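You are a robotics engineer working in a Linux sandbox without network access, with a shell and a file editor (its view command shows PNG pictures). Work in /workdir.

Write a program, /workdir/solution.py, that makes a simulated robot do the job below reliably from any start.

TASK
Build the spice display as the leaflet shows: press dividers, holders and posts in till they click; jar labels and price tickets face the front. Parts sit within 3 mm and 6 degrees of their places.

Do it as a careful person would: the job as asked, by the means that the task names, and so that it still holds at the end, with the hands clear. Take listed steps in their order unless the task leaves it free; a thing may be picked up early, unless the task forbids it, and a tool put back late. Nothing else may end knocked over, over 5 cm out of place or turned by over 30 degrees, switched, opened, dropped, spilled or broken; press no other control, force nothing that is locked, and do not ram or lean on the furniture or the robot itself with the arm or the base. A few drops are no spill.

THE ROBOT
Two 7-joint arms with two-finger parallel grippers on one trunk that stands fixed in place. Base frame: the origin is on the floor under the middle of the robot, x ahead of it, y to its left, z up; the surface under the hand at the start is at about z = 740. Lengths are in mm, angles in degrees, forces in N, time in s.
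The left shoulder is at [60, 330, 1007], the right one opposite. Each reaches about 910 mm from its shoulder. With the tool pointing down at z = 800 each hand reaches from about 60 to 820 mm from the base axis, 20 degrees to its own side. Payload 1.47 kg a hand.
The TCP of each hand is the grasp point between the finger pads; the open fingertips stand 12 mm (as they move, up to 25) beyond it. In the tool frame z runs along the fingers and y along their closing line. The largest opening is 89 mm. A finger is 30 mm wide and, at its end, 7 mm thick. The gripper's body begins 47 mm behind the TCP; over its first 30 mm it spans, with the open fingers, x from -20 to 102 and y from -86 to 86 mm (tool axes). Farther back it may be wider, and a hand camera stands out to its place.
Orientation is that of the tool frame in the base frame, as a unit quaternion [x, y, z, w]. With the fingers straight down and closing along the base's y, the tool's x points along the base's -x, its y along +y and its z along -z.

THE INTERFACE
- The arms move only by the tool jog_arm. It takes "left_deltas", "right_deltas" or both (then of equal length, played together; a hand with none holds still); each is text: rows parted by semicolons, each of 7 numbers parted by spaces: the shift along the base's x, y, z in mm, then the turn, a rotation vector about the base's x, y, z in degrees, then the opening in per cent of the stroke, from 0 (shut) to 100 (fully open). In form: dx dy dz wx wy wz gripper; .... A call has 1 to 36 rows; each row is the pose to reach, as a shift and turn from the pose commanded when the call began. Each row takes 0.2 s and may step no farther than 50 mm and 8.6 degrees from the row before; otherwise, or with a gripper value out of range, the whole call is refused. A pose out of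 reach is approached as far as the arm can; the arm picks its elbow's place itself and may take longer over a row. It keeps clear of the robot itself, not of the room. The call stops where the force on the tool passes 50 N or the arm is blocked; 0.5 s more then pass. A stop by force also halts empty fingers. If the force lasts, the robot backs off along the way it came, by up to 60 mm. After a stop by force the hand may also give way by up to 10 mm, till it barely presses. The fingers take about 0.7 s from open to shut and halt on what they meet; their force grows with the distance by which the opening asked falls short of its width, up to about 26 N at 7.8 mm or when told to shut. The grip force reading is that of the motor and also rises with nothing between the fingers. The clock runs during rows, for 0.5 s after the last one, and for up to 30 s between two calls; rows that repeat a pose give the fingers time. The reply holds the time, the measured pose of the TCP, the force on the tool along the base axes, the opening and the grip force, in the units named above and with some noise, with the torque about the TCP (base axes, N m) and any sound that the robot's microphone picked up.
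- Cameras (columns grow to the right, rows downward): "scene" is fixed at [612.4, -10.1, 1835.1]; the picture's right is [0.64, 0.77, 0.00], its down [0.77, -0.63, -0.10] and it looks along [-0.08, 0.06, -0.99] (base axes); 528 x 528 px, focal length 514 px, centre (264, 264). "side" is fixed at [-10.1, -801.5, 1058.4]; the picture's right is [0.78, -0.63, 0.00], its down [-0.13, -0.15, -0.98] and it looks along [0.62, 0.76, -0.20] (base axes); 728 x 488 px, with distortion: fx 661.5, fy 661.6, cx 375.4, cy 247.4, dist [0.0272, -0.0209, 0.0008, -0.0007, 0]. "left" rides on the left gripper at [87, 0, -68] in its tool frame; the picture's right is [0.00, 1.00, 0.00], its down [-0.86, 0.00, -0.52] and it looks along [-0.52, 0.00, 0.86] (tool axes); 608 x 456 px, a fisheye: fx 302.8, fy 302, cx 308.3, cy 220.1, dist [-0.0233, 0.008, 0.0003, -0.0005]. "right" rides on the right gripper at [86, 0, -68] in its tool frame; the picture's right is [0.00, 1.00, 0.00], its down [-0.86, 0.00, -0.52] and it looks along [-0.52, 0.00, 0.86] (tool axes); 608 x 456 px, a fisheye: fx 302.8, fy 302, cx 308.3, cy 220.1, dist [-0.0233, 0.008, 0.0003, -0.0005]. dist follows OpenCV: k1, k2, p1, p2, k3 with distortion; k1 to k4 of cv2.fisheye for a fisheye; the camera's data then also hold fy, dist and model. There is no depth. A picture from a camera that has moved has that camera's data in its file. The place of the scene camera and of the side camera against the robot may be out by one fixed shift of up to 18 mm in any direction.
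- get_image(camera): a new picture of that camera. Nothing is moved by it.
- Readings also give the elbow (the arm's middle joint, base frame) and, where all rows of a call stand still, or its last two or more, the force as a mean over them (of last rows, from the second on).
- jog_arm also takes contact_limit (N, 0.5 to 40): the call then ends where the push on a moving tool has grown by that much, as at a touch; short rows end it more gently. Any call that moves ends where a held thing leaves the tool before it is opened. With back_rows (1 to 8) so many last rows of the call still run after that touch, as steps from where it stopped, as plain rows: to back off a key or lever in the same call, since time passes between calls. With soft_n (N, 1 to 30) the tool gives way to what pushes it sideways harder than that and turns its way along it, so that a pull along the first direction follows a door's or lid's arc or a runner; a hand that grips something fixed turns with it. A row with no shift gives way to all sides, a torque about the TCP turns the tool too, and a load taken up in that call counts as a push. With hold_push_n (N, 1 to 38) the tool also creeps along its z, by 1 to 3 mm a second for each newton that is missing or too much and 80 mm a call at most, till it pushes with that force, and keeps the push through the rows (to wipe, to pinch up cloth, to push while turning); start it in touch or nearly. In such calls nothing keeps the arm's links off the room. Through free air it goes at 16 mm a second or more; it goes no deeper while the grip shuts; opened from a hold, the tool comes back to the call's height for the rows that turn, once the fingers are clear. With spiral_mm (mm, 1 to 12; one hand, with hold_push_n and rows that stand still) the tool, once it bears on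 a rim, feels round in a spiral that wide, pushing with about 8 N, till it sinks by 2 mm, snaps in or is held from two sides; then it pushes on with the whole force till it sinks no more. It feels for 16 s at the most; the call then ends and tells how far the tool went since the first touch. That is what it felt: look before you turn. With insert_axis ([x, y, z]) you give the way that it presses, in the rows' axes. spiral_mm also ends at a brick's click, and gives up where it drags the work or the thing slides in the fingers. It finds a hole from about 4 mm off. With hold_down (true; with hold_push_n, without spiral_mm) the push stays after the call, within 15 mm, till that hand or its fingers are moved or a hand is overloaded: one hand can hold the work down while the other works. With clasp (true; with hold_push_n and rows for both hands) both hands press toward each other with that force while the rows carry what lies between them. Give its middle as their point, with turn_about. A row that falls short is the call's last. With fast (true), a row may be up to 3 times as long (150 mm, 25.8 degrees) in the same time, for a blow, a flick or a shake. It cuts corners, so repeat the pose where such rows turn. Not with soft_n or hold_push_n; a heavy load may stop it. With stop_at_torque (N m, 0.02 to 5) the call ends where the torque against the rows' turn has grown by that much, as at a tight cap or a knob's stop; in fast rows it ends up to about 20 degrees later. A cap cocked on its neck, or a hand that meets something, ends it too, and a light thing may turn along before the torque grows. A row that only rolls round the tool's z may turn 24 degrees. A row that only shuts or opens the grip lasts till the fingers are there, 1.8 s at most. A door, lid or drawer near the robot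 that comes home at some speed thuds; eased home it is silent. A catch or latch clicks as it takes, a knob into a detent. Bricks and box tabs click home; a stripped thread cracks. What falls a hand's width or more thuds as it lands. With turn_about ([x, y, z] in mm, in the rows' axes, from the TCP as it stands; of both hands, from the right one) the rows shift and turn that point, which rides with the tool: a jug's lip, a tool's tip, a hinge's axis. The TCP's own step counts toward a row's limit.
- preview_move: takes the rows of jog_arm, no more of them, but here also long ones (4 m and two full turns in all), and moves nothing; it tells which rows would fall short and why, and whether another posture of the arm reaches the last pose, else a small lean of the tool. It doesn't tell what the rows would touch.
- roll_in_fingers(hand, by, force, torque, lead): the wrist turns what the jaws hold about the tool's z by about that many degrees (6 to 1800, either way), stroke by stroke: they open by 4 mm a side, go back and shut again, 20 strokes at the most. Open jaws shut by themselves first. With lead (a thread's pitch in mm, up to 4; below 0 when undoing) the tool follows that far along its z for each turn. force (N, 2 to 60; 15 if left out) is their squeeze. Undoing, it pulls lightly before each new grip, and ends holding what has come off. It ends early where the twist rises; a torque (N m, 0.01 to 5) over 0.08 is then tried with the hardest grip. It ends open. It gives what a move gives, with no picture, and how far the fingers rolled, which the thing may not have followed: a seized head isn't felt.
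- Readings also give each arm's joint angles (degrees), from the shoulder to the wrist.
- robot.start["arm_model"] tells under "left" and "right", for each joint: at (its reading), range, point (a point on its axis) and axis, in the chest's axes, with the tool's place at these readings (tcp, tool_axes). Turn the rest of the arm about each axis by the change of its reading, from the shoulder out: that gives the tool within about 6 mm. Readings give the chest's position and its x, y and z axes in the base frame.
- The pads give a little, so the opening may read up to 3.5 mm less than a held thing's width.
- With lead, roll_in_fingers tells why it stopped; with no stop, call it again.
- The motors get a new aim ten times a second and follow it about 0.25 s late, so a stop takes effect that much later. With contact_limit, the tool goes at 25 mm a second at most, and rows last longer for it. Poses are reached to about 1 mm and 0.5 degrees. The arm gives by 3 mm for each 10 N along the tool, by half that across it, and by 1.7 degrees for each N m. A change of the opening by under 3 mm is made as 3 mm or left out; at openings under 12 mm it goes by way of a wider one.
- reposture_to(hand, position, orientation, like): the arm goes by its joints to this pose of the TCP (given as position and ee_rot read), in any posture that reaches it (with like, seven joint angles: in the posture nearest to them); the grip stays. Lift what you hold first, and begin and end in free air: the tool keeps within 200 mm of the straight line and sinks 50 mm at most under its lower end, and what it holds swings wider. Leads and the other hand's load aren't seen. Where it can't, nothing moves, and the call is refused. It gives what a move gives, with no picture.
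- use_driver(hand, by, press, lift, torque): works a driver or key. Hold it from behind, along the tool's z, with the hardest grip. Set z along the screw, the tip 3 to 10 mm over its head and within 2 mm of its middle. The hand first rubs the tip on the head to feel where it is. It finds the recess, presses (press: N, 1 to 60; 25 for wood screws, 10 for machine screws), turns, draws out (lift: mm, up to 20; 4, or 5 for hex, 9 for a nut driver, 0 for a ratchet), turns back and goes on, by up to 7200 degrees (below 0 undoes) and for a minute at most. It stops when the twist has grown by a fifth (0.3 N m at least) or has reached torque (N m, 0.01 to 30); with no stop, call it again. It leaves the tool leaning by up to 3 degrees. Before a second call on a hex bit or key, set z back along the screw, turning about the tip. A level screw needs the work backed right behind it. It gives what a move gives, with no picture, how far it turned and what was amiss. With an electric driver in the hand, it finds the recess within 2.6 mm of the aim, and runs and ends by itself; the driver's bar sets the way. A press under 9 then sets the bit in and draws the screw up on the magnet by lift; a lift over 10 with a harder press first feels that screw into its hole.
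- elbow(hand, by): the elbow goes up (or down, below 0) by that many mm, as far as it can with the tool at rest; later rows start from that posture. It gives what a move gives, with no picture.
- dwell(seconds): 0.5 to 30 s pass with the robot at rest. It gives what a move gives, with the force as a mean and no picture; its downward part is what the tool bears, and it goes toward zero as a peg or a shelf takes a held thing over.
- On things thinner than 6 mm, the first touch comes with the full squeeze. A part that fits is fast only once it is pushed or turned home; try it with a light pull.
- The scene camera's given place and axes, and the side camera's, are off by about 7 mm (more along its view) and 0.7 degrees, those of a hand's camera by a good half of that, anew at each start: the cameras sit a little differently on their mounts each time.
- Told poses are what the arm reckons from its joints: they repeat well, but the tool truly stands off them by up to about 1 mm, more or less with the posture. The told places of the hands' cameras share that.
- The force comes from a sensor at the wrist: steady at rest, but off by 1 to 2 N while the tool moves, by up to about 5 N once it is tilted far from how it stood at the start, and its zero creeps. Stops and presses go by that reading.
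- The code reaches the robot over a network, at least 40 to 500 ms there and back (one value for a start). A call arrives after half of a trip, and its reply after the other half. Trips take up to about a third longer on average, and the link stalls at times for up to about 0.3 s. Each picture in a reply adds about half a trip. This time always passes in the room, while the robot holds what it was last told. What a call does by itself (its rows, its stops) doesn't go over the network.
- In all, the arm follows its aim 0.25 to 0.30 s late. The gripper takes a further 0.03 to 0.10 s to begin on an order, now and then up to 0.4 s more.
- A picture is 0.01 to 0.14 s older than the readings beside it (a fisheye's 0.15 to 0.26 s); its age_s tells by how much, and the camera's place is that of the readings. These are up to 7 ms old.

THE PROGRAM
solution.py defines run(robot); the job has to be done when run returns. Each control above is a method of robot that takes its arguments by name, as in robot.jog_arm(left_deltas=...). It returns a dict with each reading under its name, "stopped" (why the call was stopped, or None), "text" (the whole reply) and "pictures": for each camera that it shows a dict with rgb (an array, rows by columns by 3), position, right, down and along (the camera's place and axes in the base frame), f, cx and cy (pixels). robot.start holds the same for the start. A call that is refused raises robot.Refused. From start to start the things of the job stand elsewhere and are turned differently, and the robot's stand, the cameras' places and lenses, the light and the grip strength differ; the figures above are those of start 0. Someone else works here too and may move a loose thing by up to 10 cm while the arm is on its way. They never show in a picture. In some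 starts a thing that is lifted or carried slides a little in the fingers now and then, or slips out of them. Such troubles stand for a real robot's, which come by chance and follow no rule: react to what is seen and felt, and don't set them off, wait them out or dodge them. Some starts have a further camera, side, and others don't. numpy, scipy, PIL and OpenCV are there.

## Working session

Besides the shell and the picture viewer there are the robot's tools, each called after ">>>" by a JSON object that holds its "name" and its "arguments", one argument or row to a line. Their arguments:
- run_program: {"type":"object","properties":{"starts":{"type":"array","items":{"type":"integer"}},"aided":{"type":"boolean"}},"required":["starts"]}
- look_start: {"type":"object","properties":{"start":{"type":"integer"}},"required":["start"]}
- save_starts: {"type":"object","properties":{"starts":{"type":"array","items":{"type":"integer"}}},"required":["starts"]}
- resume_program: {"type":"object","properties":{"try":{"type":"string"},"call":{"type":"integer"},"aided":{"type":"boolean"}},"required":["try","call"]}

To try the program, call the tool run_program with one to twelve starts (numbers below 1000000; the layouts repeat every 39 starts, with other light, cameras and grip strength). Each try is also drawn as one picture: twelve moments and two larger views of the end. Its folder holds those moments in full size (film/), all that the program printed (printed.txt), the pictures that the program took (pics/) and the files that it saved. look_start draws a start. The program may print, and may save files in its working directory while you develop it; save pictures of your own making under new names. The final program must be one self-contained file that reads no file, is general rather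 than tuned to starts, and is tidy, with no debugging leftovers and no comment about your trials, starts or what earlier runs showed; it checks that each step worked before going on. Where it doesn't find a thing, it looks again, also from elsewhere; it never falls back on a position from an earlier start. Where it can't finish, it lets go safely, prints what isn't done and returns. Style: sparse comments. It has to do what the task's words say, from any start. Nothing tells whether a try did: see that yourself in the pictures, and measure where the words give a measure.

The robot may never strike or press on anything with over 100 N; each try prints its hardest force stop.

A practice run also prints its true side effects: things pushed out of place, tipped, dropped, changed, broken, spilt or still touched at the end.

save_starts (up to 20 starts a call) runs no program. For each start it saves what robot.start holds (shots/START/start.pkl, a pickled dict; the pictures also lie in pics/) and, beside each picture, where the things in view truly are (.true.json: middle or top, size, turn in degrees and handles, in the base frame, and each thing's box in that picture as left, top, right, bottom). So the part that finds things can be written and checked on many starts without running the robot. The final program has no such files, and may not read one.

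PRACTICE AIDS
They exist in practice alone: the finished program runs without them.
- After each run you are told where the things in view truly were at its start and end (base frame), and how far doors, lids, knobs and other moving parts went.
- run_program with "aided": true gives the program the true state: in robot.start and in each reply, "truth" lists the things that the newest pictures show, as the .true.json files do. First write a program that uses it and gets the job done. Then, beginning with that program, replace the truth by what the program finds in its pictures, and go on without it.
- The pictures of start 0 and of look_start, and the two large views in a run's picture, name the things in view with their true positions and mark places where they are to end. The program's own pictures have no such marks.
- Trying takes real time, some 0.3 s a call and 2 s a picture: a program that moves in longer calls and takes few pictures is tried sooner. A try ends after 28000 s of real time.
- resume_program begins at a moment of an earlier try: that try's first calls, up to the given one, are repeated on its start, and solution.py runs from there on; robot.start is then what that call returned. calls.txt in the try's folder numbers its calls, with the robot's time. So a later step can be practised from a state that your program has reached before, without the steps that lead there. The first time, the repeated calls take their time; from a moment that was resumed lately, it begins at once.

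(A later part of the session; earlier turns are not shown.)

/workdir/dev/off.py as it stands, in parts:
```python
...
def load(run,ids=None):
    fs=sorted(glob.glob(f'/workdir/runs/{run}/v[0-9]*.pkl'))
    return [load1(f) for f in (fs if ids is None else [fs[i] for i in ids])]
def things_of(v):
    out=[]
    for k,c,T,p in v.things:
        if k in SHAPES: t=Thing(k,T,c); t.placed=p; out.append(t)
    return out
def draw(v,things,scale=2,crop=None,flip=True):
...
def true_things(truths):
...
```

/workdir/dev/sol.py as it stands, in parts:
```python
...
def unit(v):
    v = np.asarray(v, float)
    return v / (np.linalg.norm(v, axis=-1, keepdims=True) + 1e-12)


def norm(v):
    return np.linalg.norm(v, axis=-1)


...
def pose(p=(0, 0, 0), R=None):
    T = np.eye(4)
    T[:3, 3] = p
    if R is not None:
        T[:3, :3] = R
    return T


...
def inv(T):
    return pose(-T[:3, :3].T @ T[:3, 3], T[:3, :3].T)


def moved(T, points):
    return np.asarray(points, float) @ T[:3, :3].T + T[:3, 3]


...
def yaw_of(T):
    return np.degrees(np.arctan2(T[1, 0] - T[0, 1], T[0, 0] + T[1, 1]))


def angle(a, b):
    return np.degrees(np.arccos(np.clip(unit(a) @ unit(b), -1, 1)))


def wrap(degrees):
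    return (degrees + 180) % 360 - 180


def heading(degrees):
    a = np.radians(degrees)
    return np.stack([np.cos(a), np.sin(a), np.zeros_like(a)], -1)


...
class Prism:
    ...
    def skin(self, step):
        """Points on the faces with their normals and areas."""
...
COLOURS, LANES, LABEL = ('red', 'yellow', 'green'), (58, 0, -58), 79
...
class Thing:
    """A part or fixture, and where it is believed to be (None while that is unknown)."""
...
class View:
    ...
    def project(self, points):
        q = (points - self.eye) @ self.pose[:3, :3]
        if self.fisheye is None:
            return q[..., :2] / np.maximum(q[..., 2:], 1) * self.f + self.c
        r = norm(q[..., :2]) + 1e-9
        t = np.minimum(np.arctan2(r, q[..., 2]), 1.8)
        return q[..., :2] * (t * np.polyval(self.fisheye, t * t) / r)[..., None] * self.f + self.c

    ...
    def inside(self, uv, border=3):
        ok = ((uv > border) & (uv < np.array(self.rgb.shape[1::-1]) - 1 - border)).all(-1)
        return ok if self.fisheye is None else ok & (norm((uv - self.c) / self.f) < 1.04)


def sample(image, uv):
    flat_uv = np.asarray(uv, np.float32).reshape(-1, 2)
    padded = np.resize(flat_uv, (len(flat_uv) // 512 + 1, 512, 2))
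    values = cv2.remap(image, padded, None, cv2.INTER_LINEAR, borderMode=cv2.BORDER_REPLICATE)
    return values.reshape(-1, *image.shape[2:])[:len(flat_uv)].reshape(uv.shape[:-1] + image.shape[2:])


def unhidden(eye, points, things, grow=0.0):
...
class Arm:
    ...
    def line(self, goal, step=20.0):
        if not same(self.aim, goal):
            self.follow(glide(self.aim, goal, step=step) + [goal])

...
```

```bash
cd /workdir; cat src/f_job.py; cat dev/hooks.py dev/off.py dev/state.py
```

```text
# ---------------------------------------------------------------- handling

def offset(part, goal):
    """How far the part's lower end is from where the goal has it, and by how many degrees it is turned."""
    foot = [(0, 0, part.shape.lo[2])] if part.kind in ROUND else part.shape.corners[part.shape.corners[:, 2] <= 0]
    degrees = angle(part.pose[:3, 2], goal[:3, 2]) if part.kind == 'post' else norm(rotvec(part.pose @ inv(goal)))
    return norm(moved(part.pose, foot) - moved(goal, foot)).max(), degrees


def upright(part):
    return part.pose[2, 2] > .9


class Hands(Scene):
    """Takes parts up, passes them from hand to hand and puts them aside."""

    def holder_of(self, part):
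        return next((arm for arm in self.arms if arm.held is part), None)

    def plan_for(self, part, goals, without=()):
        holding = None
        if arm := self.holder_of(part):
            holding = Stance(arm, Grasp(part.kind, inv(arm.grip), arm.width), part.pose, False)
            holding.cost = holding.extra = 0.0
            holding.grasp.possible = True
        return plan(self.arms, part, goals, [t for t in self.known(part) if t not in without], holding)

    def fetch(self, part, goals, make_way=True):
        """Brings the part into a hand that can set it down at one of the goals; returns that hand's stance there."""
        for _ in range(8):
            if part.pose is None:
                self.hunt(part)
            if not self.holder_of(part):
                self.study(part)
            way = self.plan_for(part, goals)
            if way is None and not make_way:
                break
            if way is None:
                self.make_way(part, goals)
                continue
            note('plan', part, part.pose, way.cost, way.pick.arm.side, pt(way.pick.tcp), way.pick.gap, way.place.arm.side, pt(way.place.tcp), way.place.gap)  #dev
            if self.holder_of(part) or self.pick(part, way.pick):
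                if way.meet is not None:
                    self.hand_over(part, way)
                return way.place
        raise Trouble(f'the {part} could not be taken up')

    def pick(self, part, stance):
        """Takes the part up, unless a last look shows that it has moved."""
        arm, grasp = stance.arm, stance.grasp
        arm.set_gap(stance.gap)
        arm.travel(stance.hover())
        view = arm.look()
        if not self.confirm(part, view):
            part.pose = None
            return False
        self.review([view], part)
        options = [Stance(arm, grasp, part.pose @ flat(0, 0, 0, yaw), False) for yaw in TURNS.get(part.kind, (0,))]
        now = min(options, key=lambda s: norm(rotvec(s.tcp @ inv(stance.tcp))))
        if (norm((now.tcp - stance.tcp)[:3, 3]) > 6 or norm(rotvec(now.tcp @ inv(stance.tcp))) > 16
                or now.judge(self.known(part)) == np.inf):
            return False
        if now.gap != stance.gap:
            arm.set_gap(now.gap)
        arm.line(now.hover())
        self.grasp(arm, part, now.tcp, grasp)
        if arm.feel(now.way * (36 if part.kind == 'post' else 14), 25, 5):
            self.let_go(arm, now.gap, now.way)
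            raise Trouble(f'the {part} would not come up')
        return True

    def grasp(self, arm, part, tcp, grasp):
        start, gap = arm.aim, arm.opening * STROKE / 100
        touched = arm.feel((tcp - start)[:3, 3], 7, 5) and norm((tcp - arm.pose)[:3, 3]) > 3
        if not touched:
            arm.set_gap(0, 3)
        if touched or not max(grasp.width - 4.5, .6) < arm.gap < grasp.width + 2.5:
            missed = f'the fingers did not close on the {part} ({arm.gap:.1f} mm)'
            arm.set_gap(gap, 2)
            arm.line(start)
            if not self.holder_of(part):
                part.last, part.pose = part.centre, None
            raise Trouble(missed)
        off = inv(arm.pose) @ tcp
        arm.held, arm.width = part, grasp.width
        arm.grip = pose(off[:3, 3] * (1, 0, 1), turn(Y, rotvec(off)[1])) @ inv(grasp.tcp)
        part.placed, part.views = False, []

    def let_go(self, arm, gap, way):
        """Opens and draws back till the fingertips are clear of the part."""
        part, arm.held = arm.held, None
        arm.set_gap(gap, 3)
        reach = (moved(part.pose, part.shape.corners) @ way).max() - (moved(arm.pose, gripper(round(gap)).corners) @ way).min()
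        arm.line(shifted(arm.aim, way * min(reach + 25, 75)), 12)

    def hand_over(self, part, way):
        giver, taker, grasp = way.pick.arm, way.place.arm, way.place.grasp
        if not taker.parked():
            taker.park()
        giver.travel(way.meet @ inv(giver.grip))
        taker.set_gap(grasp.width + 16)
        taker.travel(backed(part.pose @ grasp.tcp, 55))
        self.measure(giver, [giver.look(), taker.look()], 1)
        taker.line(backed(part.pose @ grasp.tcp, 45))
        self.grasp(taker, part, part.pose @ grasp.tcp, grasp)
        self.let_go(giver, giver.width + 16, -giver.pose[:3, 2])
        giver.park()

    def measure(self, arm, views, doubt):
        """Finds how the part sits in the fingers; tells whether it was seen."""
        part, others = arm.held, self.known(arm.held)
        fits = [fit(part, views, others, np.array([3, 1, 4, 1.5, 4, 2]) * share, arm.pose[:3, :3]) for share in (doubt, doubt / 3)]
        T, met, length = max(fits, key=lambda result: result[1])
        if met < .4 or length < 40:
            return False
        if part.kind == 'jar':
            degrees, margin = label_turn(part, T, views, others)
            note('label', degrees, margin)  #dev
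            T = T @ flat(0, 0, 0, degrees * (margin > 1.5))
        part.pose, arm.grip = T, inv(arm.pose) @ T
        return True

    def spots(self, part):
        """Poses at rest on the mats that are clear of all else, the handiest first."""
        others = [t for t in self.known(part) if t.kind not in FLOORS]
        stands = part.kind in ('jar', 'sign')
        R = self.base.pose[:3, :3] if stands else part.pose[:3, :3]
        options = []
        for mat, x, y, yaw in itertools.product(self.mats.values(), range(-110, 111, 22), range(-88, 89, 22), (0, 90)):
            T = pose(moved(mat.pose, (x, y, 0)), turn(Z, yaw) @ R)
            T[:3, 3] -= np.r_[(T[:3, :3] @ part.shape.centre)[:2], (part.shape.corners @ R[2]).min()]
            points = moved(T, part.shape.corners)
            if (abs(moved(inv(mat.pose), points)[:, :2]) > mat.shape.hi[:2] - 5).any():
                continue
            points = moved(T, part.shape.points[::4])
            room = min(t.distance(points, 70) for t in others)
            if room > 12 and mat.distance(points + 8 * Z, 8) > 7.5:
                arm = min(self.arms, key=lambda arm: norm(arm.shoulder - part.centre))
                options.append((norm((T[:3, 3] - arm.shoulder)[:2]) / 100 - room / 15 + yaw / 200, T))
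        chosen = []
        for _, T in sorted(options, key=lambda option: option[0]):
            if all(norm((T - U)[:3, 3]) > 60 or norm(rotvec(T @ inv(U))) > 45 for U in chosen):
                chosen.append(T)
        return chosen[:8]

    def put_aside(self, part, spot):
        stance = self.fetch(part, [spot], make_way=False)
        arm = stance.arm
        arm.travel(shifted(stance.where, 20 * Z) @ inv(arm.grip))
        if not arm.feel(-26 * Z, 3, 1.5):
            arm.feel(-6 * Z, 3, 1)
        self.let_go(arm, stance.gap, Z)
        part.pose = at_rest(part, part.pose, self.known(part), self.table)
        if not self.confirm(part, arm.look()):
            part.pose = None

    def make_way(self, part, goals):
        """Moves what is in the way, or the part itself, so that the part can then be brought to a goal."""
        nearness = lambda t: min(apart(t, Thing(part.kind, T), 140) for T in (part.pose, *goals))
        loose = sorted((t for t in self.known(part) if t in self.parts and not t.placed
                        and (t.kind in ('jar', 'sign') or not upright(t)) and nearness(t) < 140), key=nearness)
        if loose and not self.holder_of(part) and self.plan_for(part, goals, loose):
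            blocker = next((t for t in loose if self.plan_for(part, goals, [t])), loose[0])
            for spot in self.spots(blocker):
                if apart(Thing(blocker.kind, spot), part, 60) > nearness(blocker) + 15 and self.plan_for(blocker, [spot]):
                    note('aside', blocker, spot)  #dev
                    return self.put_aside(blocker, spot)
        if part.kind in ('jar', 'sign') or not upright(part):
            for spot in self.spots(part):
                if self.plan_for(part, [spot]) and plan(self.arms, Thing(part.kind, spot), goals, self.known(part)):
                    note('aside', part, spot)  #dev
                    return self.put_aside(part, spot)
        if upright(part) or self.holder_of(part):
            raise Trouble(f'there is no way to bring the {part} to its place')
        self.drag(part, goals)

    def drag(self, part, goals):
        """Slides a lying part out of a tight place, under the shut fingertips."""
        others = self.known(part)
        floor = lambda point: floor_under(point, others, self.table)
        top = np.r_[part.centre[:2], moved(part.pose, part.shape.corners)[:, 2].max() + fingertip(0)]
        for length, degrees in itertools.product((22, 45), range(0, 360, 45)):
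            shift = length * heading(degrees)
            path = [Thing(part.kind, shifted(part.pose, shift * t + 2 * Z)) for t in (.3, .6, 1)]
            if (floor(top + shift) != floor(top) or any(apart(there, t) < .5 for there in path for t in others)
                    or not plan(self.arms, Thing(part.kind, shifted(part.pose, shift)), goals, others)):
                continue
            for arm, yaw in itertools.product(self.nearest_arms(top), range(0, 360, 45)):
                T = pose(top, tool_axes(180 + yaw))
                hands = [moved(shifted(T, d + 3 * Z), gripper(0).points) for d in (0, shift / 2, shift)]
                if arm.posture(T) is not None and min(self.room(points, others, 3) for points in hands) > 1.5:
                    note('drag', part, shift)  #dev
                    arm.set_gap(0)
                    arm.travel(shifted(T, 20 * Z))
                    arm.feel(-26 * Z, 2.5, 1.5)
                    arm.jog([shifted(arm.aim, shift * t) for t in np.clip(np.linspace(-.3, 1, 20), 0, 1)], hold_push_n=4)
                    arm.line(shifted(arm.aim, 45 * Z))
                    part.last, part.pose = part.centre + shift, None
                    return
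        raise Trouble(f'there is no way to grip the {part}')

    def recover(self, trouble, keep=None):
        """Frees the hands of all but the part to keep, and lifts them clear."""
        for arm in self.arms:
            with contextlib.suppress(Trouble):
                if isinstance(trouble, Slipped) and trouble.arm is arm and (part := arm.held):
                    part.last, part.pose, arm.held = part.centre, None, None
                    arm.set_gap(arm.width + 16)
                    arm.feel(40 * Z, 15, 5)
                elif arm.held and arm.held is not keep:
                    self.put_down(arm)

    def put_down(self, arm):
        """Sets what the hand holds on a mat, or failing that on whatever is under it."""
        part = arm.held
        with contextlib.suppress(Trouble):
            spot = next((T for T in self.spots(part) if self.plan_for(part, [T])), None)
            if spot is not None:
                return self.put_aside(part, spot)
        if arm := self.holder_of(part):
            for _ in range(4):
                if arm.feel(-90 * Z, 4, 2.5):
                    break
            self.let_go(arm, arm.width + 12, Z)
            part.last, part.pose = part.centre, None


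# ---------------------------------------------------------------- the job

# How far above its seat a part first meets what takes it.
ENTRY = {'divider': 8, 'post': 10, 'holder': 8, 'ticket': 18, 'jar': 40, 'sign': 18}
PRESSED = ('divider', 'post', 'holder')


class Step:
    def __init__(self, name, kind, colour, place):
        self.name, self.kind, self.colour, self.place = name, kind, colour, pose(place)
        self.part = None


class Job(Hands):
    def steps(self):
        """The leaflet's steps in their order."""
        lanes = list(zip(self.lanes, LANES))
        return ([Step(f'divider {i}', 'divider', None, p) for i, p in enumerate(DIVIDER_PLACES, 1)]
                + [Step(f'post {i}', 'post', None, p) for i, p in enumerate(POST_PLACES, 1)]
                + [Step(f'holder {i}', 'holder', None, (HOLDER_X, y, 0)) for i, y in enumerate(LANES, 1)]
                + [Step(f'{colour} ticket', 'ticket', colour, (HOLDER_X, y, TICKET_Z)) for colour, y in lanes]
                + [Step(f'{row} {colour} jar', 'jar', colour, (x, y, 0))
                   for row, x in zip(('back', 'front'), JAR_ROWS) for colour, y in (lanes[0], lanes[2], lanes[1])]
                + [Step('sign', 'sign', None, SIGN_PLACE)])

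    def install(self, step):
        note('STEP', step.name, DEV['t'], DEV['calls'], time.process_time(), time.time() - DEV['wall'])  #dev
        for left in range(6)[::-1]:
            try:
                step.part = step.part or self.choose(step)
                stance = self.fetch(step.part, [self.base.pose @ step.place])
                self.seat(stance)
                return self.inspect(step.part, stance, strict=left > 2)
            except Trouble as trouble:
                note('TROUBLE', trouble)  #dev
                self.recover(trouble, step.part if left % 2 else None)
                if not left:
                    raise

    def choose(self, step):
        """Of the parts that would do, the easiest."""
        spare = [t for t in self.parts if (t.kind, t.colour) == (step.kind, step.colour) and not t.placed]
        if len(spare) == 1:
            return spare[0]
        ways = [t.pose is not None and self.plan_for(t, [self.base.pose @ step.place]) for t in spare]
        return spare[int(np.argmin([way.cost if way else 99 for way in ways]))]

    def observe(self, arm, part, goal, height):
        """Both hands' views of the part; the free hand looks along the line on which the fingers close, if it can."""
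        azimuths = np.degrees(np.arctan2(*arm.pose[1::-1, 1])) + np.array([0, 180])
        if part.kind == 'jar':
            azimuths = yaw_of(goal) + np.array([125, -125])
        points = np.outer((-.95, -.8, .8, .95), part.shape.hi * (1, 1, 0)) + height * Z
        view = arm.other.watch(moved(goal, (0, 0, 30)), azimuths, 38, 290 if part.kind == 'sign' else 250, 75, part=part, points=points)
        return [self.anchor(view) for view in (view, arm.look()) if view]

    def align(self, arm, goal):
        """Brings the held part just over its goal, as both hands' cameras see it."""
        part = arm.held
        for i in range(4):
            over = shifted(goal, (ENTRY[part.kind] + (6 if i else 11)) * Z)
            (arm.travel if norm((over - part.pose)[:2, 3]) > 12 else arm.line)(over @ inv(arm.grip))
            views = self.observe(arm, part, goal, 18 * (part.kind == 'jar'))
            seen = len(views) > 1 and (self.measure(arm, views, .5 if i else 1) or self.measure(arm, views, 2.5))
            distance, degrees = offset(part, over)
            note('align', i, part.pose, distance, degrees, seen, [view.id for view in views])  #dev
            if len(views) > 1 and not seen and arm.gap < .6:
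                raise Slipped(arm)
            if distance < 2.5 and degrees < 2.5:
                break
        arm.line(shifted(goal, (ENTRY[part.kind] + 3) * Z) @ inv(arm.grip))

    def seat(self, stance):
        arm, goal, part = stance.arm, stance.where, stance.arm.held
        height = lambda: part.pose[2, 3] - goal[2, 3]
        for attempt in range(4):
            self.align(arm, goal)
            clicks, pressed = self.clicks, part.kind in PRESSED
            if attempt % 2 and part.kind != 'jar':
                arm.jog([arm.aim] * 3, hold_push_n=28 if pressed else 8, spiral_mm=3, insert_axis=[0, 0, -1])
            elif pressed:
                arm.feel(-(height() + 22) * Z, 22 + 4 * attempt, 1.5)
            else:
                arm.feel(-(height() + .8) * Z, 5, 2.5 if part.kind == 'jar' else 1.5)
            home = self.clicks > clicks if pressed else height() < 3.5
            note('seat', part, home, part.pose, goal)  #dev
            if home:
                return self.let_go(arm, stance.gap, Z)
            if arm.feel((ENTRY[part.kind] + 10 - height()) * Z, 6, 2) and pressed and height() < 3:
                return self.let_go(arm, stance.gap, Z)
        raise Trouble(f'the {part} would not go in')

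    def inspect(self, part, stance, strict):
        """Checks by sight that the part is where it belongs."""
        goal = part.pose = stance.where
        views = self.observe(stance.arm, part, goal, .7 * part.shape.hi[2])
        others = self.known(part)
        seen = Sighting(Blotch(part, views, others), others, goal, (1.5, 1.5, 1, 2, 2, 2))
        part.pose, part.views, part.last = seen.pose, views, part.centre
        self.read_print(part)
        distance, degrees = offset(part, goal)
        note('inspect', part, part.pose, distance, degrees, seen.worth, [view.id for view in views])  #dev
        part.pose, part.placed = goal, True


def run(robot):
    job = Job(robot)
    try:
        job.survey()
        for step in job.steps():
            job.install(step)
    except Trouble as trouble:
        print('Not finished:', trouble)
    note('END', DEV['t'], DEV['calls'], time.process_time(), time.time() - DEV['wall'])  #dev
    for arm in job.arms:
        arm.park()


# ---------------------------------------------------------------- development hooks
import os, pickle, time, copy
DEV = dict(n=0, calls=0, truth=None, t=0, on=os.path.basename(os.getcwd()) != 'workdir', rig=None, wall=time.time())
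np.set_printoptions(suppress=True, linewidth=200)


def log(*a):
    if DEV['on']:
        with open('log.txt', 'a') as f:
            print(*a, file=f)
    elif DEV.get('echo'):
        print(*a)


def ps(T):
    if T is None: return 'None'
    return '(%.1f %.1f %.1f y%.1f t%.1f)' % (*T[:3, 3], yaw_of(T), angle(T[:3, 2], Z))


def pt(T):
    return '(%.1f %.1f %.1f y%.0f t%.0f)' % (*T[:3, 3], np.degrees(np.arctan2(-T[0, 1], T[1, 1])), angle(T[:3, 2], -Z))


def freeze(things):
    return [(t.kind, t.colour, None if t.pose is None else t.pose.copy(), t.placed) for t in things]


class Skip(Exception):
    pass


STEP_LIMIT, RUN_LIMIT = 200, 1600


def note(what, *a):
    if what == 'STEP':
        DEV['until'] = DEV['t'] + STEP_LIMIT
        if DEV['t'] > RUN_LIMIT and DEV['on']: raise Trouble('dev time limit')
    if what == 'call':
        rig, control, arguments, reply = a
        DEV['calls'] += 1; DEV['t'] = reply['t']; DEV['rig'] = rig
        side = arguments.get('hand') or ('left' if 'left_deltas' in arguments else 'right' if 'right_deltas' in arguments else None)
        extra = [l for l in reply['text'].split('\n') if l and not l.startswith(('left_', 'right_', 'chest', 't:', 'left joints', 'right joints', 'stopped'))]
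        opts = {k: v for k, v in arguments.items() if 'deltas' not in k and k not in ('hand', 'position', 'orientation', 'like')}
        for arm in rig.arms:
            if arm.side == side or side is None and arm.held:
                log('  #%d t%.0f %s %s %s F%s g%.1f q%s' % (DEV['calls'], reply['t'], control[:3], arm.side[0], pt(arm.pose), arm.force.round(1), arm.gap,
                    np.degrees(arm.q).round().astype(int).tolist()), ' '.join(map(str, opts.values())), (reply['stopped'] or '').split('; the comm')[0].replace('the force on the tool changed by as much as was asked', 'touch').replace('stopped in ', ''), ' '.join(extra))
        if DEV['on'] and DEV['t'] > DEV.get('until', 1e9):
            DEV['until'] = 1e9; raise Skip('dev step limit')
    elif what == 'look':
        arm, view = a
        view.id = DEV['n']; DEV['n'] += 1; DEV['calls'] += 1
        if not DEV['on']: return
        rig = arm.rig if isinstance(arm, Arm) else arm
        name = arm.side if isinstance(arm, Arm) else 'scene'
        d = {k: v for k, v in view.__dict__.items() if k not in ('blockers', 'rgb')}
        d.update(jpg=cv2.imencode('.png', view.rgb)[1], name=name, things=freeze(rig.things), truth=DEV['truth'], table=rig.table,
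                 arms=[(x.pose, x.q, x.gap, x.held and rig.things.index(x.held)) for x in rig.arms])
        pickle.dump(d, open('v%03d.pkl' % view.id, 'wb'))
        log('  #%d view %d %s eye %s' % (DEV['calls'], view.id, name, view.eye.round()))
    else:
        log(what, *[ps(x) if isinstance(x, np.ndarray) and x.shape == (4, 4) else np.round(x, 2) if isinstance(x, (np.ndarray, float)) else str(x) for x in a])


def _picture(self, camera):
    reply = self.robot.get_image(camera=camera)
    DEV['truth'] = reply.get('truth')
    return reply['pictures'][camera]


Rig.picture = _picture

_install = Job.install


def _dev_install(self, step):
    try:
        _install(self, step)
    except (Skip, Trouble) as trouble:
        if 'dev time' in str(trouble) or not DEV['on']: raise
        DEV['until'] = 1e9
        print('Not done:', step.name, trouble); log('SKIP', step.name, trouble)
        self.recover(trouble)


Job.install = _dev_install
# offline helpers: load recorded views, overlays
import sys, glob, json; sys.path.insert(0,'/workdir/dev')
from fake import *
from cam import sheet
_rig=Rig(Fake(0))
def load1(f):
    d=pickle.load(open(f,'rb')); v=View.__new__(View); v.__dict__.update(d); v.rgb=cv2.imdecode(d['jpg'],1); v.blockers=[]
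    for a,(T,q,gap,_) in zip(_rig.arms,d['arms']):
        a.pose,a.q,a.gap=T,q,gap; v.blockers+=a.bodies(camera=a.side!=d['name'])
    return v
def load(run,ids=None):
    fs=sorted(glob.glob(f'/workdir/runs/{run}/v[0-9]*.pkl'))
    return [load1(f) for f in (fs if ids is None else [fs[i] for i in ids])]
def things_of(v):
    out=[]
    for k,c,T,p in v.things:
        if k in SHAPES: t=Thing(k,T,c); t.placed=p; out.append(t)
    return out
def draw(v,things,scale=2,crop=None,flip=True):
    im=cv2.resize(v.rgb,None,fx=scale,fy=scale,interpolation=cv2.INTER_CUBIC)
    for t in things:
        if t.pose is None: continue
        E=t.shape.edges; T=inv(t.pose); eye=moved(T,v.eye); w=eye-E[:,:3]
        f1,f2=(E[:,6:9]*w).sum(1)>0,(E[:,9:12]*w).sum(1)>0; c=(E[:,6:9]*E[:,9:12]).sum(1)
        k=(f1!=f2)|(f1&f2&((c<.8)|(c>.9999))); P=E[k,:3]; P=P[~t.shape.hides(eye,P,-.15)]
        for u in v.project(moved(t.pose,P)): cv2.circle(im,tuple(np.round(((u+.5)*scale-.5)*4).astype(int)),2,(255,0,255),-1,cv2.LINE_AA,2)
    if crop is not None:
        c,r=crop; u=(v.project(np.asarray(c,float))+.5)*scale; im=cv2.getRectSubPix(im,(int(2*r*scale),int(2*r*scale*.8)),tuple(map(float,np.round(u))))
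    return np.ascontiguousarray(im[::-1,::-1]) if flip and v.fisheye is not None else im
def set9():
    D=pickle.load(open('/workdir/dev/set9.pkl','rb'))
    for V,B in D.values():
        for v in V:
            for a,(T,q,gap,_) in zip(_rig.arms,v.arms): a.pose,a.q,a.gap=T,q,gap; v.blockers+=a.bodies(camera=a.side!=v.name)
    return D
NAMES={'header sign':('sign',None,27.5),'lane divider':('divider',None,16),'ticket holder':('holder',None,6),'red price ticket':('ticket','red',18),'yellow price ticket':('ticket','yellow',18),'green price ticket':('ticket','green',18),
 'chilli flake jar':('jar','red',42),'five spice jar':('jar','yellow',42),'green pepper jar':('jar','green',42)}
def true_things(truths):
    T={}
    for L in truths:
        for t in L or []: T[(t['name'],tuple(t['centre']))]=t
    out=[]
    for t in T.values():
        if t['name'] in NAMES:
            k,c,h=NAMES[t['name']]; x=Thing(k,flat(*t['centre'][:2],t['centre'][2]-h,t['yaw']+90),c); x.tilt=t['tilt']; x.mid=np.array(t['centre']); out.append(x)
    return out
def true_mats(things):
    d=[t for t in things if t.kind=='divider']; k=[t for t in things if t.kind=='ticket']
    return [Thing(n,flat(*np.mean([t.pose[:3,3] for t in L],0)[:2],752,yaw_of(L[0].pose))@flat(x,0,0)) for n,L,x in (('parts mat',d,80),('jar mat',k,100))]
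from cam import shots
def old(run,i,D):
    s=shots(run)[i]; v=View(s['pic']); h=s['cam']; ref=[w for w in D[0][0] if w.name==h][0]; L=s['last']
    v.anchor=pose(L[h+'_position'],v.pose[:3,:3]); v.pose=v.anchor@inv(ref.anchor)@ref.pose; v.white=ref.white; v.id=i; v.name=h
    for a in _rig.arms: a.read(L); v.blockers+=a.bodies(camera=a.side!=h)
    return v
# rebuild a Job (on the kinematic Fake) in the state of a recorded view
from off import *
def job_at(run,i,start=0):
    v=load(run,[i])[0]; fk=Fake(start); job=Job(fk)
    job.things=[]; job.parts=[]
    for k,c,T,p in v.things:
        if k=='zone': job.things.append(Thing('zone',None,shape=ZONE)); continue
        t=Thing(k,T,c); t.placed=p; job.things.append(t)
        if k=='base': job.base=t
        elif 'mat' in k: job.mats[k]=t
        elif k!='leaflet': job.parts.append(t)
    job.table=v.table; job.lanes=list(COLOURS)
    for a,(T,q,gap,h) in zip(job.arms,v.arms):
        fk.put(fk.arms[a.side],T,q); fk.r[a.side+'_finger_gap']=gap; a.read(fk.r); a.aim=a.pose; a.opening=gap/.888
        if h is not None:
            a.held=job.things[h]; a.grip=inv(T)@a.held.pose; a.width=gap; fk.width[a.side]=gap
    return job,v
```

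```bash
cd /workdir; for s in 13 0 17 2; do echo == $s; grep -E '^(STEP|label|align|inspect|print|seat)' runs/012_start$s/log.txt | awk '/STEP back red/{p=1} /STEP sign/{p=0} p' | cut -c1-130 | grep -v '^print' | head -42; done | head -90
```

```text
== 13
STEP back red jar 757.0 339 73.1 1094.95
label 2.0 7.34
align 0 (638.3 118.2 805.4 y1.9 t1.4) 3.32 2.48 True [110, 111]
label -0.12 7.66
align 1 (638.7 117.5 803.8 y-0.4 t0.2) 0.55 0.35 True [112, 113]
seat red jar True (638.8 118.7 757.1 y-0.4 t0.2) (638.9 118.0 757.7 y-0.1 t0.0)
inspect red jar (637.9 120.4 757.4 y-0.7 t1.6) 2.61 1.74 0.9 [114, 115]
STEP back green jar 808.6 362 79.45 1177.82
label -6.48 8.23
align 0 (640.0 1.4 806.0 y-5.5 t1.2) 3.05 5.47 True [121, 122]
label -0.02 7.66
align 1 (639.1 2.0 804.0 y-0.2 t0.4) 0.57 0.43 True [123, 124]
seat green jar True (638.1 1.8 756.7 y-0.2 t0.2) (638.7 2.0 757.7 y-0.1 t0.0)
inspect green jar (636.3 4.4 757.1 y-0.2 t1.4) 3.43 1.4 0.86 [125, 126]
STEP back yellow jar 868.8 392 86.06 1276.68
label -3.5 7.25
align 0 (640.6 58.6 805.1 y-3.4 t1.6) 4.18 3.62 True [129, 130]
label 2.79 7.24
align 1 (638.5 60.9 802.9 y2.1 t1.4) 1.24 2.66 True [131, 132]
label -0.41 6.85
align 2 (639.5 60.2 803.8 y-0.4 t0.5) 0.76 0.59 True [133, 134]
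seat yellow jar True (639.1 59.3 757.8 y0.1 t0.2) (638.8 60.0 757.7 y-0.1 t0.0)
inspect yellow jar (640.5 59.6 756.4 y2.4 t1.3) 2.18 2.83 0.8 [135, 136]
STEP front red jar 909.6 417 91.43 1352.15
label -5.9 8.26
align 0 (590.3 118.2 807.6 y-5.5 t2.9) 3.54 6.07 True [138, 139]
label 0.73 8.58
align 1 (584.4 117.1 804.8 y0.5 t3.2) 2.9 3.26 True [140, 141]
label -0.25 8.04
align 2 (586.3 116.7 803.5 y-0.4 t1.4) 1.46 1.45 True [142, 143]
seat red jar True (587.0 117.8 757.5 y-0.4 t0.1) (586.9 118.1 757.7 y-0.1 t0.0)
inspect red jar (587.8 117.4 757.0 y-2.2 t1.2) 1.31 2.42 0.97 [144, 145]
STEP front green jar 949.5 440 95.66 1417.9
label -7.08 8.93
align 0 (587.9 2.1 808.0 y-7.4 t1.5) 1.44 7.41 True [150, 151]
label 0.73 8.18
align 1 (588.2 2.0 803.2 y0.5 t0.8) 1.61 1.0 True [152, 153]
seat green jar True (586.4 2.3 757.7 y0.0 t0.2) (586.7 2.1 757.7 y-0.1 t0.0)
inspect green jar (588.8 0.8 756.9 y-3.0 t1.5) 2.62 3.23 0.83 [154, 155]
STEP front yellow jar 1023.4 476 101.0 1522.42
label -2.8 6.99
align 0 (590.5 59.6 808.2 y-3.0 t2.5) 3.78 3.84 True [159, 160]
== 0
STEP back red jar 945.1 365 80.19 1275.3
label -7.4 10.59
align 0 (589.6 67.6 809.0 y-7.4 t1.1) 0.69 7.33 True [115, 116]
label 1.13 7.31
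align 1 (589.8 67.6 800.7 y0.8 t1.7) 3.1 1.89 True [117, 118]
label -5.55 10.12
align 2 (590.6 67.7 806.4 y-5.6 t1.1) 3.02 5.54 True [119, 120]
label -0.17 9.62
align 3 (589.5 66.6 804.7 y-0.4 t0.9) 1.87 0.97 True [121, 122]
seat red jar True (589.9 68.3 758.2 y-0.2 t0.3) (589.4 68.2 757.7 y-0.1 t0.0)
inspect red jar (589.4 67.7 756.5 y0.7 t1.6) 1.28 1.84 0.98 [123, 124]
STEP back green jar 1060.7 410 90.71 1454.47
label 2.03 9.16
align 0 (589.8 -49.0 808.2 y1.8 t0.1) 1.42 1.91 True [127, 128]
seat green jar True (588.3 -47.8 756.7 y-0.1 t0.2) (589.1 -47.8 757.7 y-0.1 t0.0)
inspect green jar (587.3 -47.1 757.1 y3.1 t0.7) 2.03 3.36 0.92 [129, 130]
STEP back yellow jar 1110.7 430 93.8 1521.78
label 2.97 9.5
align 0 (588.7 10.0 806.5 y3.1 t0.5) 2.28 3.33 True [133, 134]
label -1.1 6.16
align 1 (589.9 9.7 803.0 y-1.3 t0.3) 1.09 1.17 True [135, 136]
seat yellow jar True (590.0 10.5 756.8 y-0.2 t0.3) (589.3 10.2 757.7 y-0.1 t0.0)
inspect yellow jar (593.0 8.8 756.2 y-6.2 t2.0) 4.22 6.39 0.91 [137, 138]
STEP front red jar 1154.9 452 97.52 1582.33
label -85.81 1.17
align 0 (541.0 66.5 808.8 y0.3 t2.5) 4.05 2.53 True [140, 141]
label -85.31 0.79
align 1 (537.6 68.3 803.7 y-0.3 t0.3) 0.24 0.32 True [142, 143]
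seat red jar True (537.6 68.1 757.2 y-0.1 t0.1) (537.4 68.3 757.7 y-0.1 t0.0)
inspect red jar (542.6 66.8 757.2 y-147.4 t2.8) 5.41 147.25 0.94 [144, 145]
STEP front green jar 1199.8 472 101.06 1644.74
label -1.42 9.5
align 0 (539.0 -48.6 808.5 y-1.5 t1.5) 2.13 2.03 True [147, 148]
seat green jar True (538.0 -48.1 757.4 y-0.3 t0.4) (537.1 -47.7 757.7 y-0.1 t0.0)
inspect green jar (540.5 -47.7 756.8 y-1.4 t1.6) 3.49 2.07 0.88 [149, 150]
STEP front yellow jar 1245.3 490 103.7 1704.36
label -3.94 9.58
align 0 (539.7 10.8 808.7 y-4.4 t0.6) 2.54 4.31 True [153, 154]
label -0.13 7.41
align 1 (536.8 9.6 804.0 y-0.3 t1.0) 0.91 1.0 True [155, 156]
seat yellow jar True (537.6 9.9 760.3 y-0.4 t0.3) (537.3 10.3 757.7 y-0.1 t0.0)
inspect yellow jar (541.1 9.8 757.2 y91.9 t2.4) 3.95 92.08 0.88 [157, 158]
== 17
STEP back red jar 925.8 399 95.53 1323.62
label -4.81 7.48
align 0 (588.2 68.8 806.0 y-4.6 t0.6) 2.93 4.61 True [130, 131]
```

```bash
cd /workdir; ls runs/012_start0 | grep -v '^v[0-9]' ; ls runs/012_start0/film | head -20; cd dev; python3 -c "
from off import *
v=load('012_start0',[143])[0]
for t in v.truth: print(t)
"
```

```text
calls.txt
film
film.png
log.txt
pics
printed.txt
solution.py
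00_0s.png
01_40s.png
02_95s.png
03_138s.png
04_227s.png
05_314s.png
06_486s.png
07_670s.png
08_827s.png
09_977s.png
10_1214s.png
11_1360s.png
{'name': 'header sign', 'centre': [614.0, -290.0, 779.0], 'size': [178.0, 18.0, 55.0], 'yaw': -90.0, 'tilt': 0, 'foot_top_z': [752.0, 807.0]}
{'name': 'red price ticket', 'centre': [497.0, 69.0, 780.0], 'size': [44.0, 2.0, 36.0], 'yaw': -89.0, 'tilt': 0, 'foot_top_z': [762.0, 798.0]}
{'name': 'chilli flake jar', 'centre': [536.0, 70.0, 847.0], 'size': [46.0, 46.0, 84.0], 'yaw': -164.0, 'tilt': 3, 'foot_top_z': [804.0, 891.0]}
{'name': 'chilli flake jar', 'centre': [588.0, 70.0, 800.0], 'size': [46.0, 46.0, 84.0], 'yaw': -83.0, 'tilt': 0, 'foot_top_z': [758.0, 842.0]}
{'name': 'yellow price ticket', 'centre': [498.0, 11.0, 780.0], 'size': [44.0, 2.0, 36.0], 'yaw': -91.0, 'tilt': 0, 'foot_top_z': [762.0, 798.0]}
{'name': 'five spice jar', 'centre': [648.0, 230.0, 794.0], 'size': [46.0, 46.0, 84.0], 'yaw': -82.0, 'tilt': 0, 'foot_top_z': [752.0, 836.0]}
{'name': 'five spice jar', 'centre': [591.0, 11.0, 800.0], 'size': [46.0, 46.0, 84.0], 'yaw': -89.0, 'tilt': 0, 'foot_top_z': [758.0, 842.0]}
{'name': 'green price ticket', 'centre': [498.0, -47.0, 780.0], 'size': [44.0, 2.0, 36.0], 'yaw': -89.0, 'tilt': 1, 'foot_top_z': [762.0, 798.0]}
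{'name': 'green pepper jar', 'centre': [648.0, 390.0, 794.0], 'size': [46.0, 46.0, 84.0], 'yaw': -100.0, 'tilt': 0, 'foot_top_z': [752.0, 836.0]}
{'name': 'green pepper jar', 'centre': [585.0, -47.0, 800.0], 'size': [46.0, 46.0, 84.0], 'yaw': -84.0, 'tilt': 0, 'foot_top_z': [758.0, 842.0]}
{'name': 'lane divider', 'centre': [559.0, 98.0, 774.0], 'size': [9.0, 100.0, 48.0], 'yaw': -90.0, 'tilt': 0, 'foot_top_z': [751.0, 798.0]}
{'name': 'lane divider', 'centre': [560.0, 40.0, 774.0], 'size': [9.0, 100.0, 48.0], 'yaw': -90.0, 'tilt': 0, 'foot_top_z': [751.0, 798.0]}
{'name': 'lane divider', 'centre': [560.0, -18.0, 774.0], 'size': [9.0, 100.0, 48.0], 'yaw': -90.0, 'tilt': 0, 'foot_top_z': [751.0, 798.0]}
{'name': 'lane divider', 'centre': [560.0, -76.0, 774.0], 'size': [9.0, 100.0, 48.0], 'yaw': -90.0, 'tilt': 0, 'foot_top_z': [751.0, 798.0]}
{'name': 'ticket holder', 'centre': [498.0, 11.0, 764.0], 'size': [52.0, 12.0, 28.0], 'yaw': -90.0, 'tilt': 0, 'foot_top_z': [750.0, 778.0]}
{'name': 'ticket holder', 'centre': [497.0, 69.0, 764.0], 'size': [52.0, 12.0, 28.0], 'yaw': -90.0, 'tilt': 0, 'foot_top_z': [750.0, 778.0]}
```

```bash
cd /workdir/dev; python3 -c "
from off import *
V=load('012_start0',[121,122,142,143,155,156])
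ims=[]
for v in V:
    th=things_of(v); h=[a[3] for a in v.arms if a[3] is not None][0]
    k,c,T,p=v.things[h]
    ims.append(draw(v,[Thing(k,T,c)],2,(moved(T,(0,0,30)),120)))
cv2.imwrite('../view/a.png',np.vstack([np.hstack(ims[0::2]),np.hstack(ims[1::2])])[...,::-1])
"
```

```text
(no output)
```

View /workdir/view/a.png

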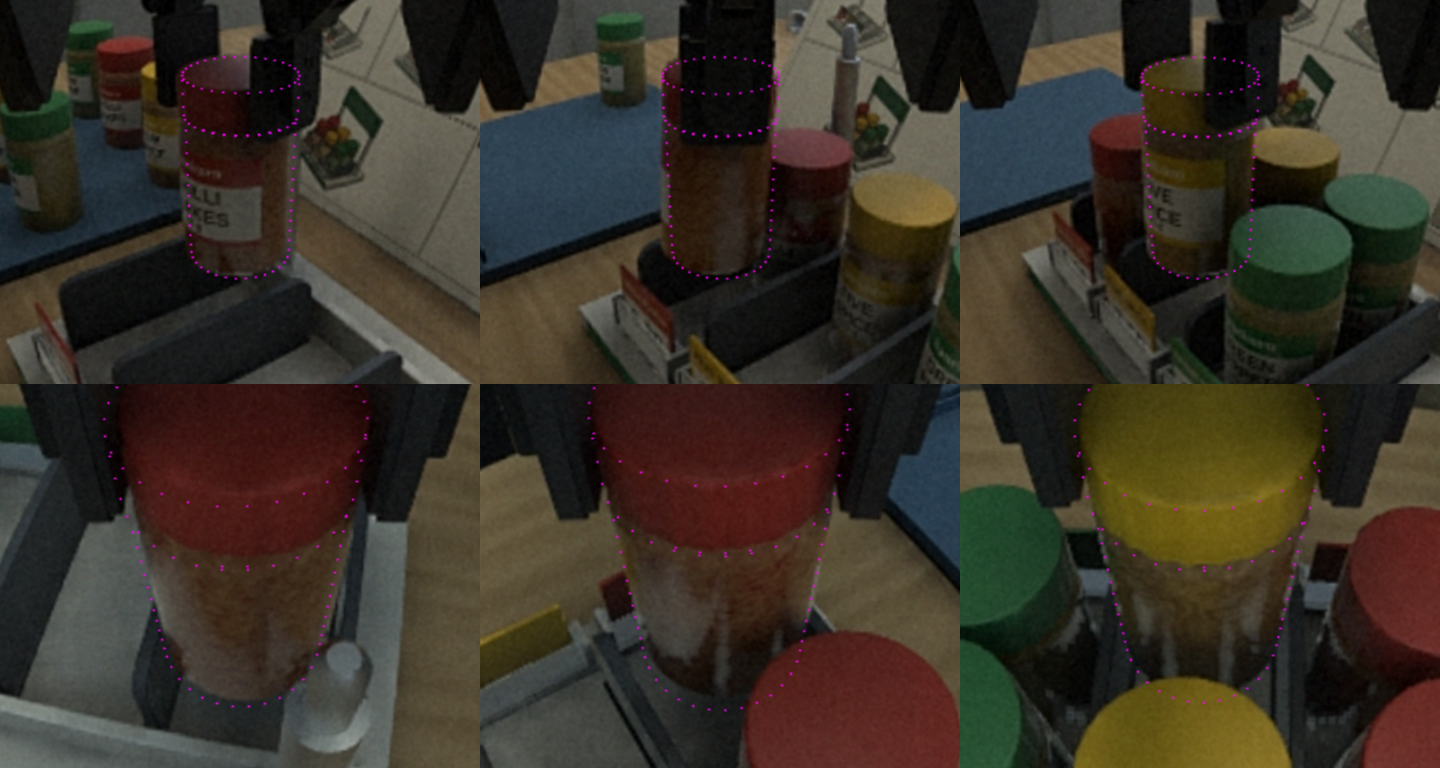

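```bash
cd /workdir/dev; cat > j1.py <<'E'
from off import *
# unwrap jars using truth: collect (azimuth rel. to label centre, z) texture
import collections
acc=collections.defaultdict(list)
for run in ['012_start0','012_start13','012_start17','012_start2']:
    for v in load(run):
        if v.name=='scene' or v.id<20: continue
        T=true_things([v.truth])
        for t in T:
            if t.kind=='jar' and t.tilt==0:
                d=norm(v.eye-t.centre); uv=v.project(t.centre)
                if d<260 and v.inside(uv,60):
                    az=np.degrees(np.arctan2(*(moved(inv(t.pose),v.eye))[1::-1])); el=90-angle(v.eye-t.centre,Z)
                    pts=moved(t.pose,t.shape.skin[:,:3]); fr=unhidden(v.eye,pts,[x for x in T if x is not t]+v.blockers).mean()
                    acc[t.colour].append((round(fr,2),round(el),round(d),round(wrap(az-180)),run,v.id,t.pose[:3,3].tolist()))
pickle.dump(dict(acc),open('j1.pkl','wb'))
for c in acc:
    L=[a for a in acc[c] if a[0]>.95]
    print(c,len(acc[c]),len(L))
    for a in sorted(L,key=lambda a:a[1])[:12]: print('  ',a)
E
python3 j1.py
```

```text
red 145 62
   (np.float64(1.0), 40, 172, 62, '012_start0', 100, [548.0, 390.0, 752.0])
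   (np.float64(1.0), 40, 179, 63, '012_start13', 94, [598.0, 440.0, 752.0])
   (np.float64(1.0), 41, 191, 131, '012_start0', 112, [482.0, 398.0, 752.0])
   (np.float64(1.0), 41, 193, -85, '012_start0', 113, [482.0, 398.0, 752.0])
   (np.float64(1.0), 41, 171, 60, '012_start17', 111, [544.0, 394.0, 752.0])
   (np.float64(1.0), 42, 178, 63, '012_start2', 83, [634.0, 342.0, 752.0])
   (np.float64(0.99), 52, 146, 177, '012_start13', 111, [639.0, 117.0, 809.0])
   (np.float64(1.0), 52, 232, 52, '012_start2', 101, [736.0, 265.0, 752.0])
   (np.float64(0.99), 53, 138, -175, '012_start0', 116, [589.0, 68.0, 809.0])
   (np.float64(0.96), 53, 200, 84, '012_start13', 108, [698.0, 360.0, 752.0])
   (np.float64(1.0), 54, 203, 174, '012_start2', 116, [736.0, 265.0, 752.0])
   (np.float64(0.96), 54, 147, 167, '012_start2', 119, [637.0, 18.0, 809.0])
yellow 176 137
   (np.float64(0.96), 34, 235, 36, '012_start17', 136, [653.0, 240.0, 752.0])
   (np.float64(1.0), 35, 224, 44, '012_start0', 125, [648.0, 230.0, 752.0])
   (np.float64(1.0), 38, 243, 100, '012_start0', 54, [648.0, 230.0, 752.0])
   (np.float64(1.0), 38, 252, 101, '012_start13', 50, [698.0, 280.0, 752.0])
   (np.float64(1.0), 39, 249, 100, '012_start0', 52, [648.0, 230.0, 752.0])
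   (np.float64(1.0), 40, 171, 15, '012_start0', 105, [548.0, 310.0, 752.0])
   (np.float64(1.0), 40, 257, 101, '012_start13', 48, [698.0, 280.0, 752.0])
   (np.float64(1.0), 40, 179, 16, '012_start13', 103, [598.0, 360.0, 752.0])
   (np.float64(1.0), 41, 194, -149, '012_start0', 151, [648.0, 230.0, 752.0])
   (np.float64(1.0), 41, 195, 46, '012_start13', 118, [698.0, 280.0, 752.0])
   (np.float64(1.0), 41, 199, 101, '012_start13', 119, [598.0, 360.0, 752.0])
   (np.float64(1.0), 41, 201, 85, '012_start13', 127, [598.0, 360.0, 752.0])
green 179 109
   (np.float64(1.0), 27, 185, 143, '012_start0', 27, [548.0, 230.0, 752.0])
   (np.float64(1.0), 28, 188, 143, '012_start0', 23, [548.0, 230.0, 752.0])
   (np.float64(1.0), 28, 185, 142, '012_start0', 25, [548.0, 230.0, 752.0])
   (np.float64(1.0), 29, 189, 141, '012_start17', 23, [553.0, 234.0, 752.0])
   (np.float64(1.0), 30, 191, 141, '012_start17', 25, [553.0, 234.0, 752.0])
   (np.float64(1.0), 35, 200, 143, '012_start0', 29, [548.0, 230.0, 752.0])
   (np.float64(1.0), 35, 203, 141, '012_start17', 27, [553.0, 234.0, 752.0])
   (np.float64(1.0), 36, 195, 139, '012_start13', 21, [598.0, 280.0, 752.0])
   (np.float64(1.0), 36, 259, 90, '012_start17', 137, [644.0, 400.0, 752.0])
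   (np.float64(1.0), 37, 254, -133, '012_start17', 129, [553.0, 234.0, 752.0])
   (np.float64(1.0), 38, 251, 140, '012_start17', 135, [553.0, 234.0, 752.0])
   (np.float64(1.0), 40, 171, 57, '012_start0', 94, [548.0, 230.0, 752.0])
```

```bash
cd /workdir/dev; cat > j2.py <<'E'
from off import *
L=[('012_start0',100,(548,390)),('012_start0',113,(482,398)),('012_start0',105,(548,310)),('012_start0',27,(548,230)),('012_start0',94,(548,230)),('012_start13',103,(598,360))]
ims=[]
for run,i,xy in L:
    v=load(run,[i])[0]; t=min((t for t in true_things([v.truth]) if t.kind=='jar'),key=lambda t:norm(t.pose[:2,3]-xy))
    v.rgb=np.clip(v.rgb*1.7,0,255).astype(np.uint8)
    im=cv2.resize(draw(v,[t],4,(t.centre,75)),None,fx=1,fy=1)[:,60:540]
    ims.append(im)
cv2.imwrite('../view/a.png',np.vstack([np.hstack(ims[:3]),np.hstack(ims[3:])])[...,::-1])
E
python3 j2.py
```

```text
(no output)
```

View /workdir/view/a.png

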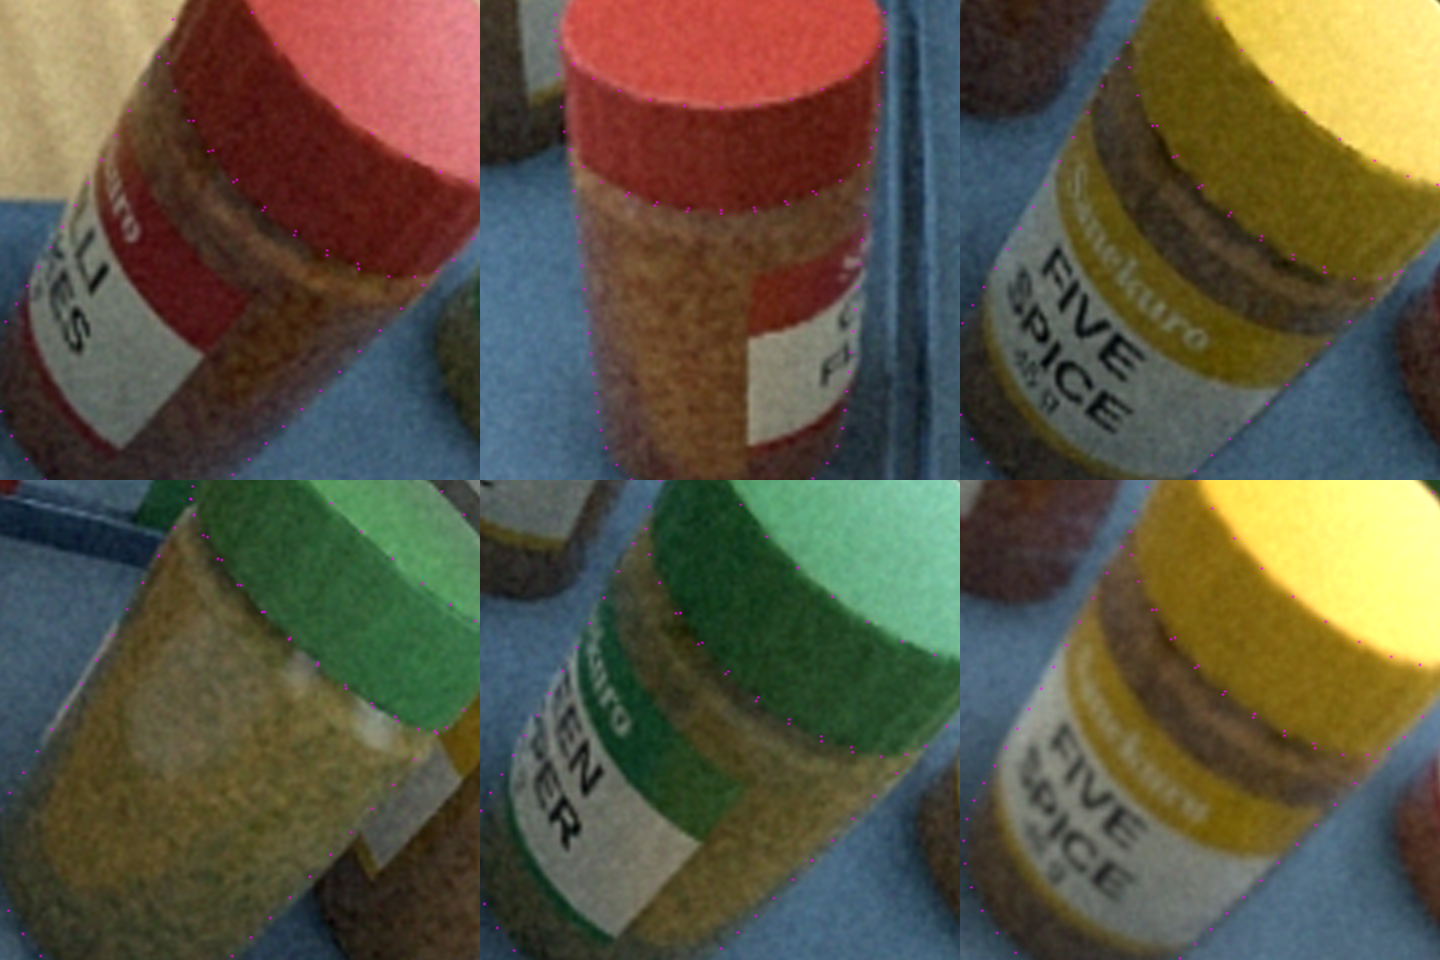

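```bash
cd /workdir/dev; cat > j3.py <<'E'
from off import *
acc=pickle.load(open('j1.pkl','rb'))
az=np.arange(-180,180,.5); zs=np.arange(90,-4,-.25)
A,Zs=np.meshgrid(az,zs); N=heading(A+180); P=N*22.8+Zs[...,None]*Z
out=[]
for c in COLOURS:
    S=np.zeros(A.shape+(3,)); W=np.zeros(A.shape)
    for fr,el,d,a,run,i,xyz in acc[c]:
        if fr<.9 or el>55 or xyz[2]>760: continue
        v=load(run,[i])[0]; T=true_things([v.truth]); t=min((t for t in T if t.kind=='jar'),key=lambda t:norm(t.pose[:3,3]-xyz))
        yaw=yaw_of(t.pose)
        p=moved(t.pose,P.reshape(-1,3)); n=N.reshape(-1,3)@t.pose[:3,:3].T
        e=unit(v.eye-p); eh=unit(e*(1,1,0))
        w=np.clip((eh*n).sum(1)-.8,0,1)*v.inside(v.project(p),5)*(200/d)**2
        col=sample(v.rgb.astype(np.float32),v.project(p))/v.white*200
        S+=(col*w[:,None]).reshape(S.shape); W+=w.reshape(W.shape)
    im=np.clip(S/(W[...,None]+1e-6)*1.5,0,255).astype(np.uint8)
    im=cv2.resize(im,None,fx=2,fy=1)
    for a in range(-180,180,10): cv2.line(im,(int((a+180)*4),0),(int((a+180)*4),12 if a%30==0 else 6),(255,255,255))
    for a in (-79,79): cv2.line(im,(int((a+180)*4),100),(int((a+180)*4),130),(255,0,255))
    for z in range(0,90,10): cv2.line(im,(715,int((90-z)*4)),(725,int((90-z)*4)),(255,0,255)); cv2.line(im,(380,int((90-z)*4)),(390,int((90-z)*4)),(255,0,255))
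    out.append(im)
cv2.imwrite('../view/a.png',np.vstack(out)[...,::-1])
E
python3 j3.py
```

```text
(no output)
```

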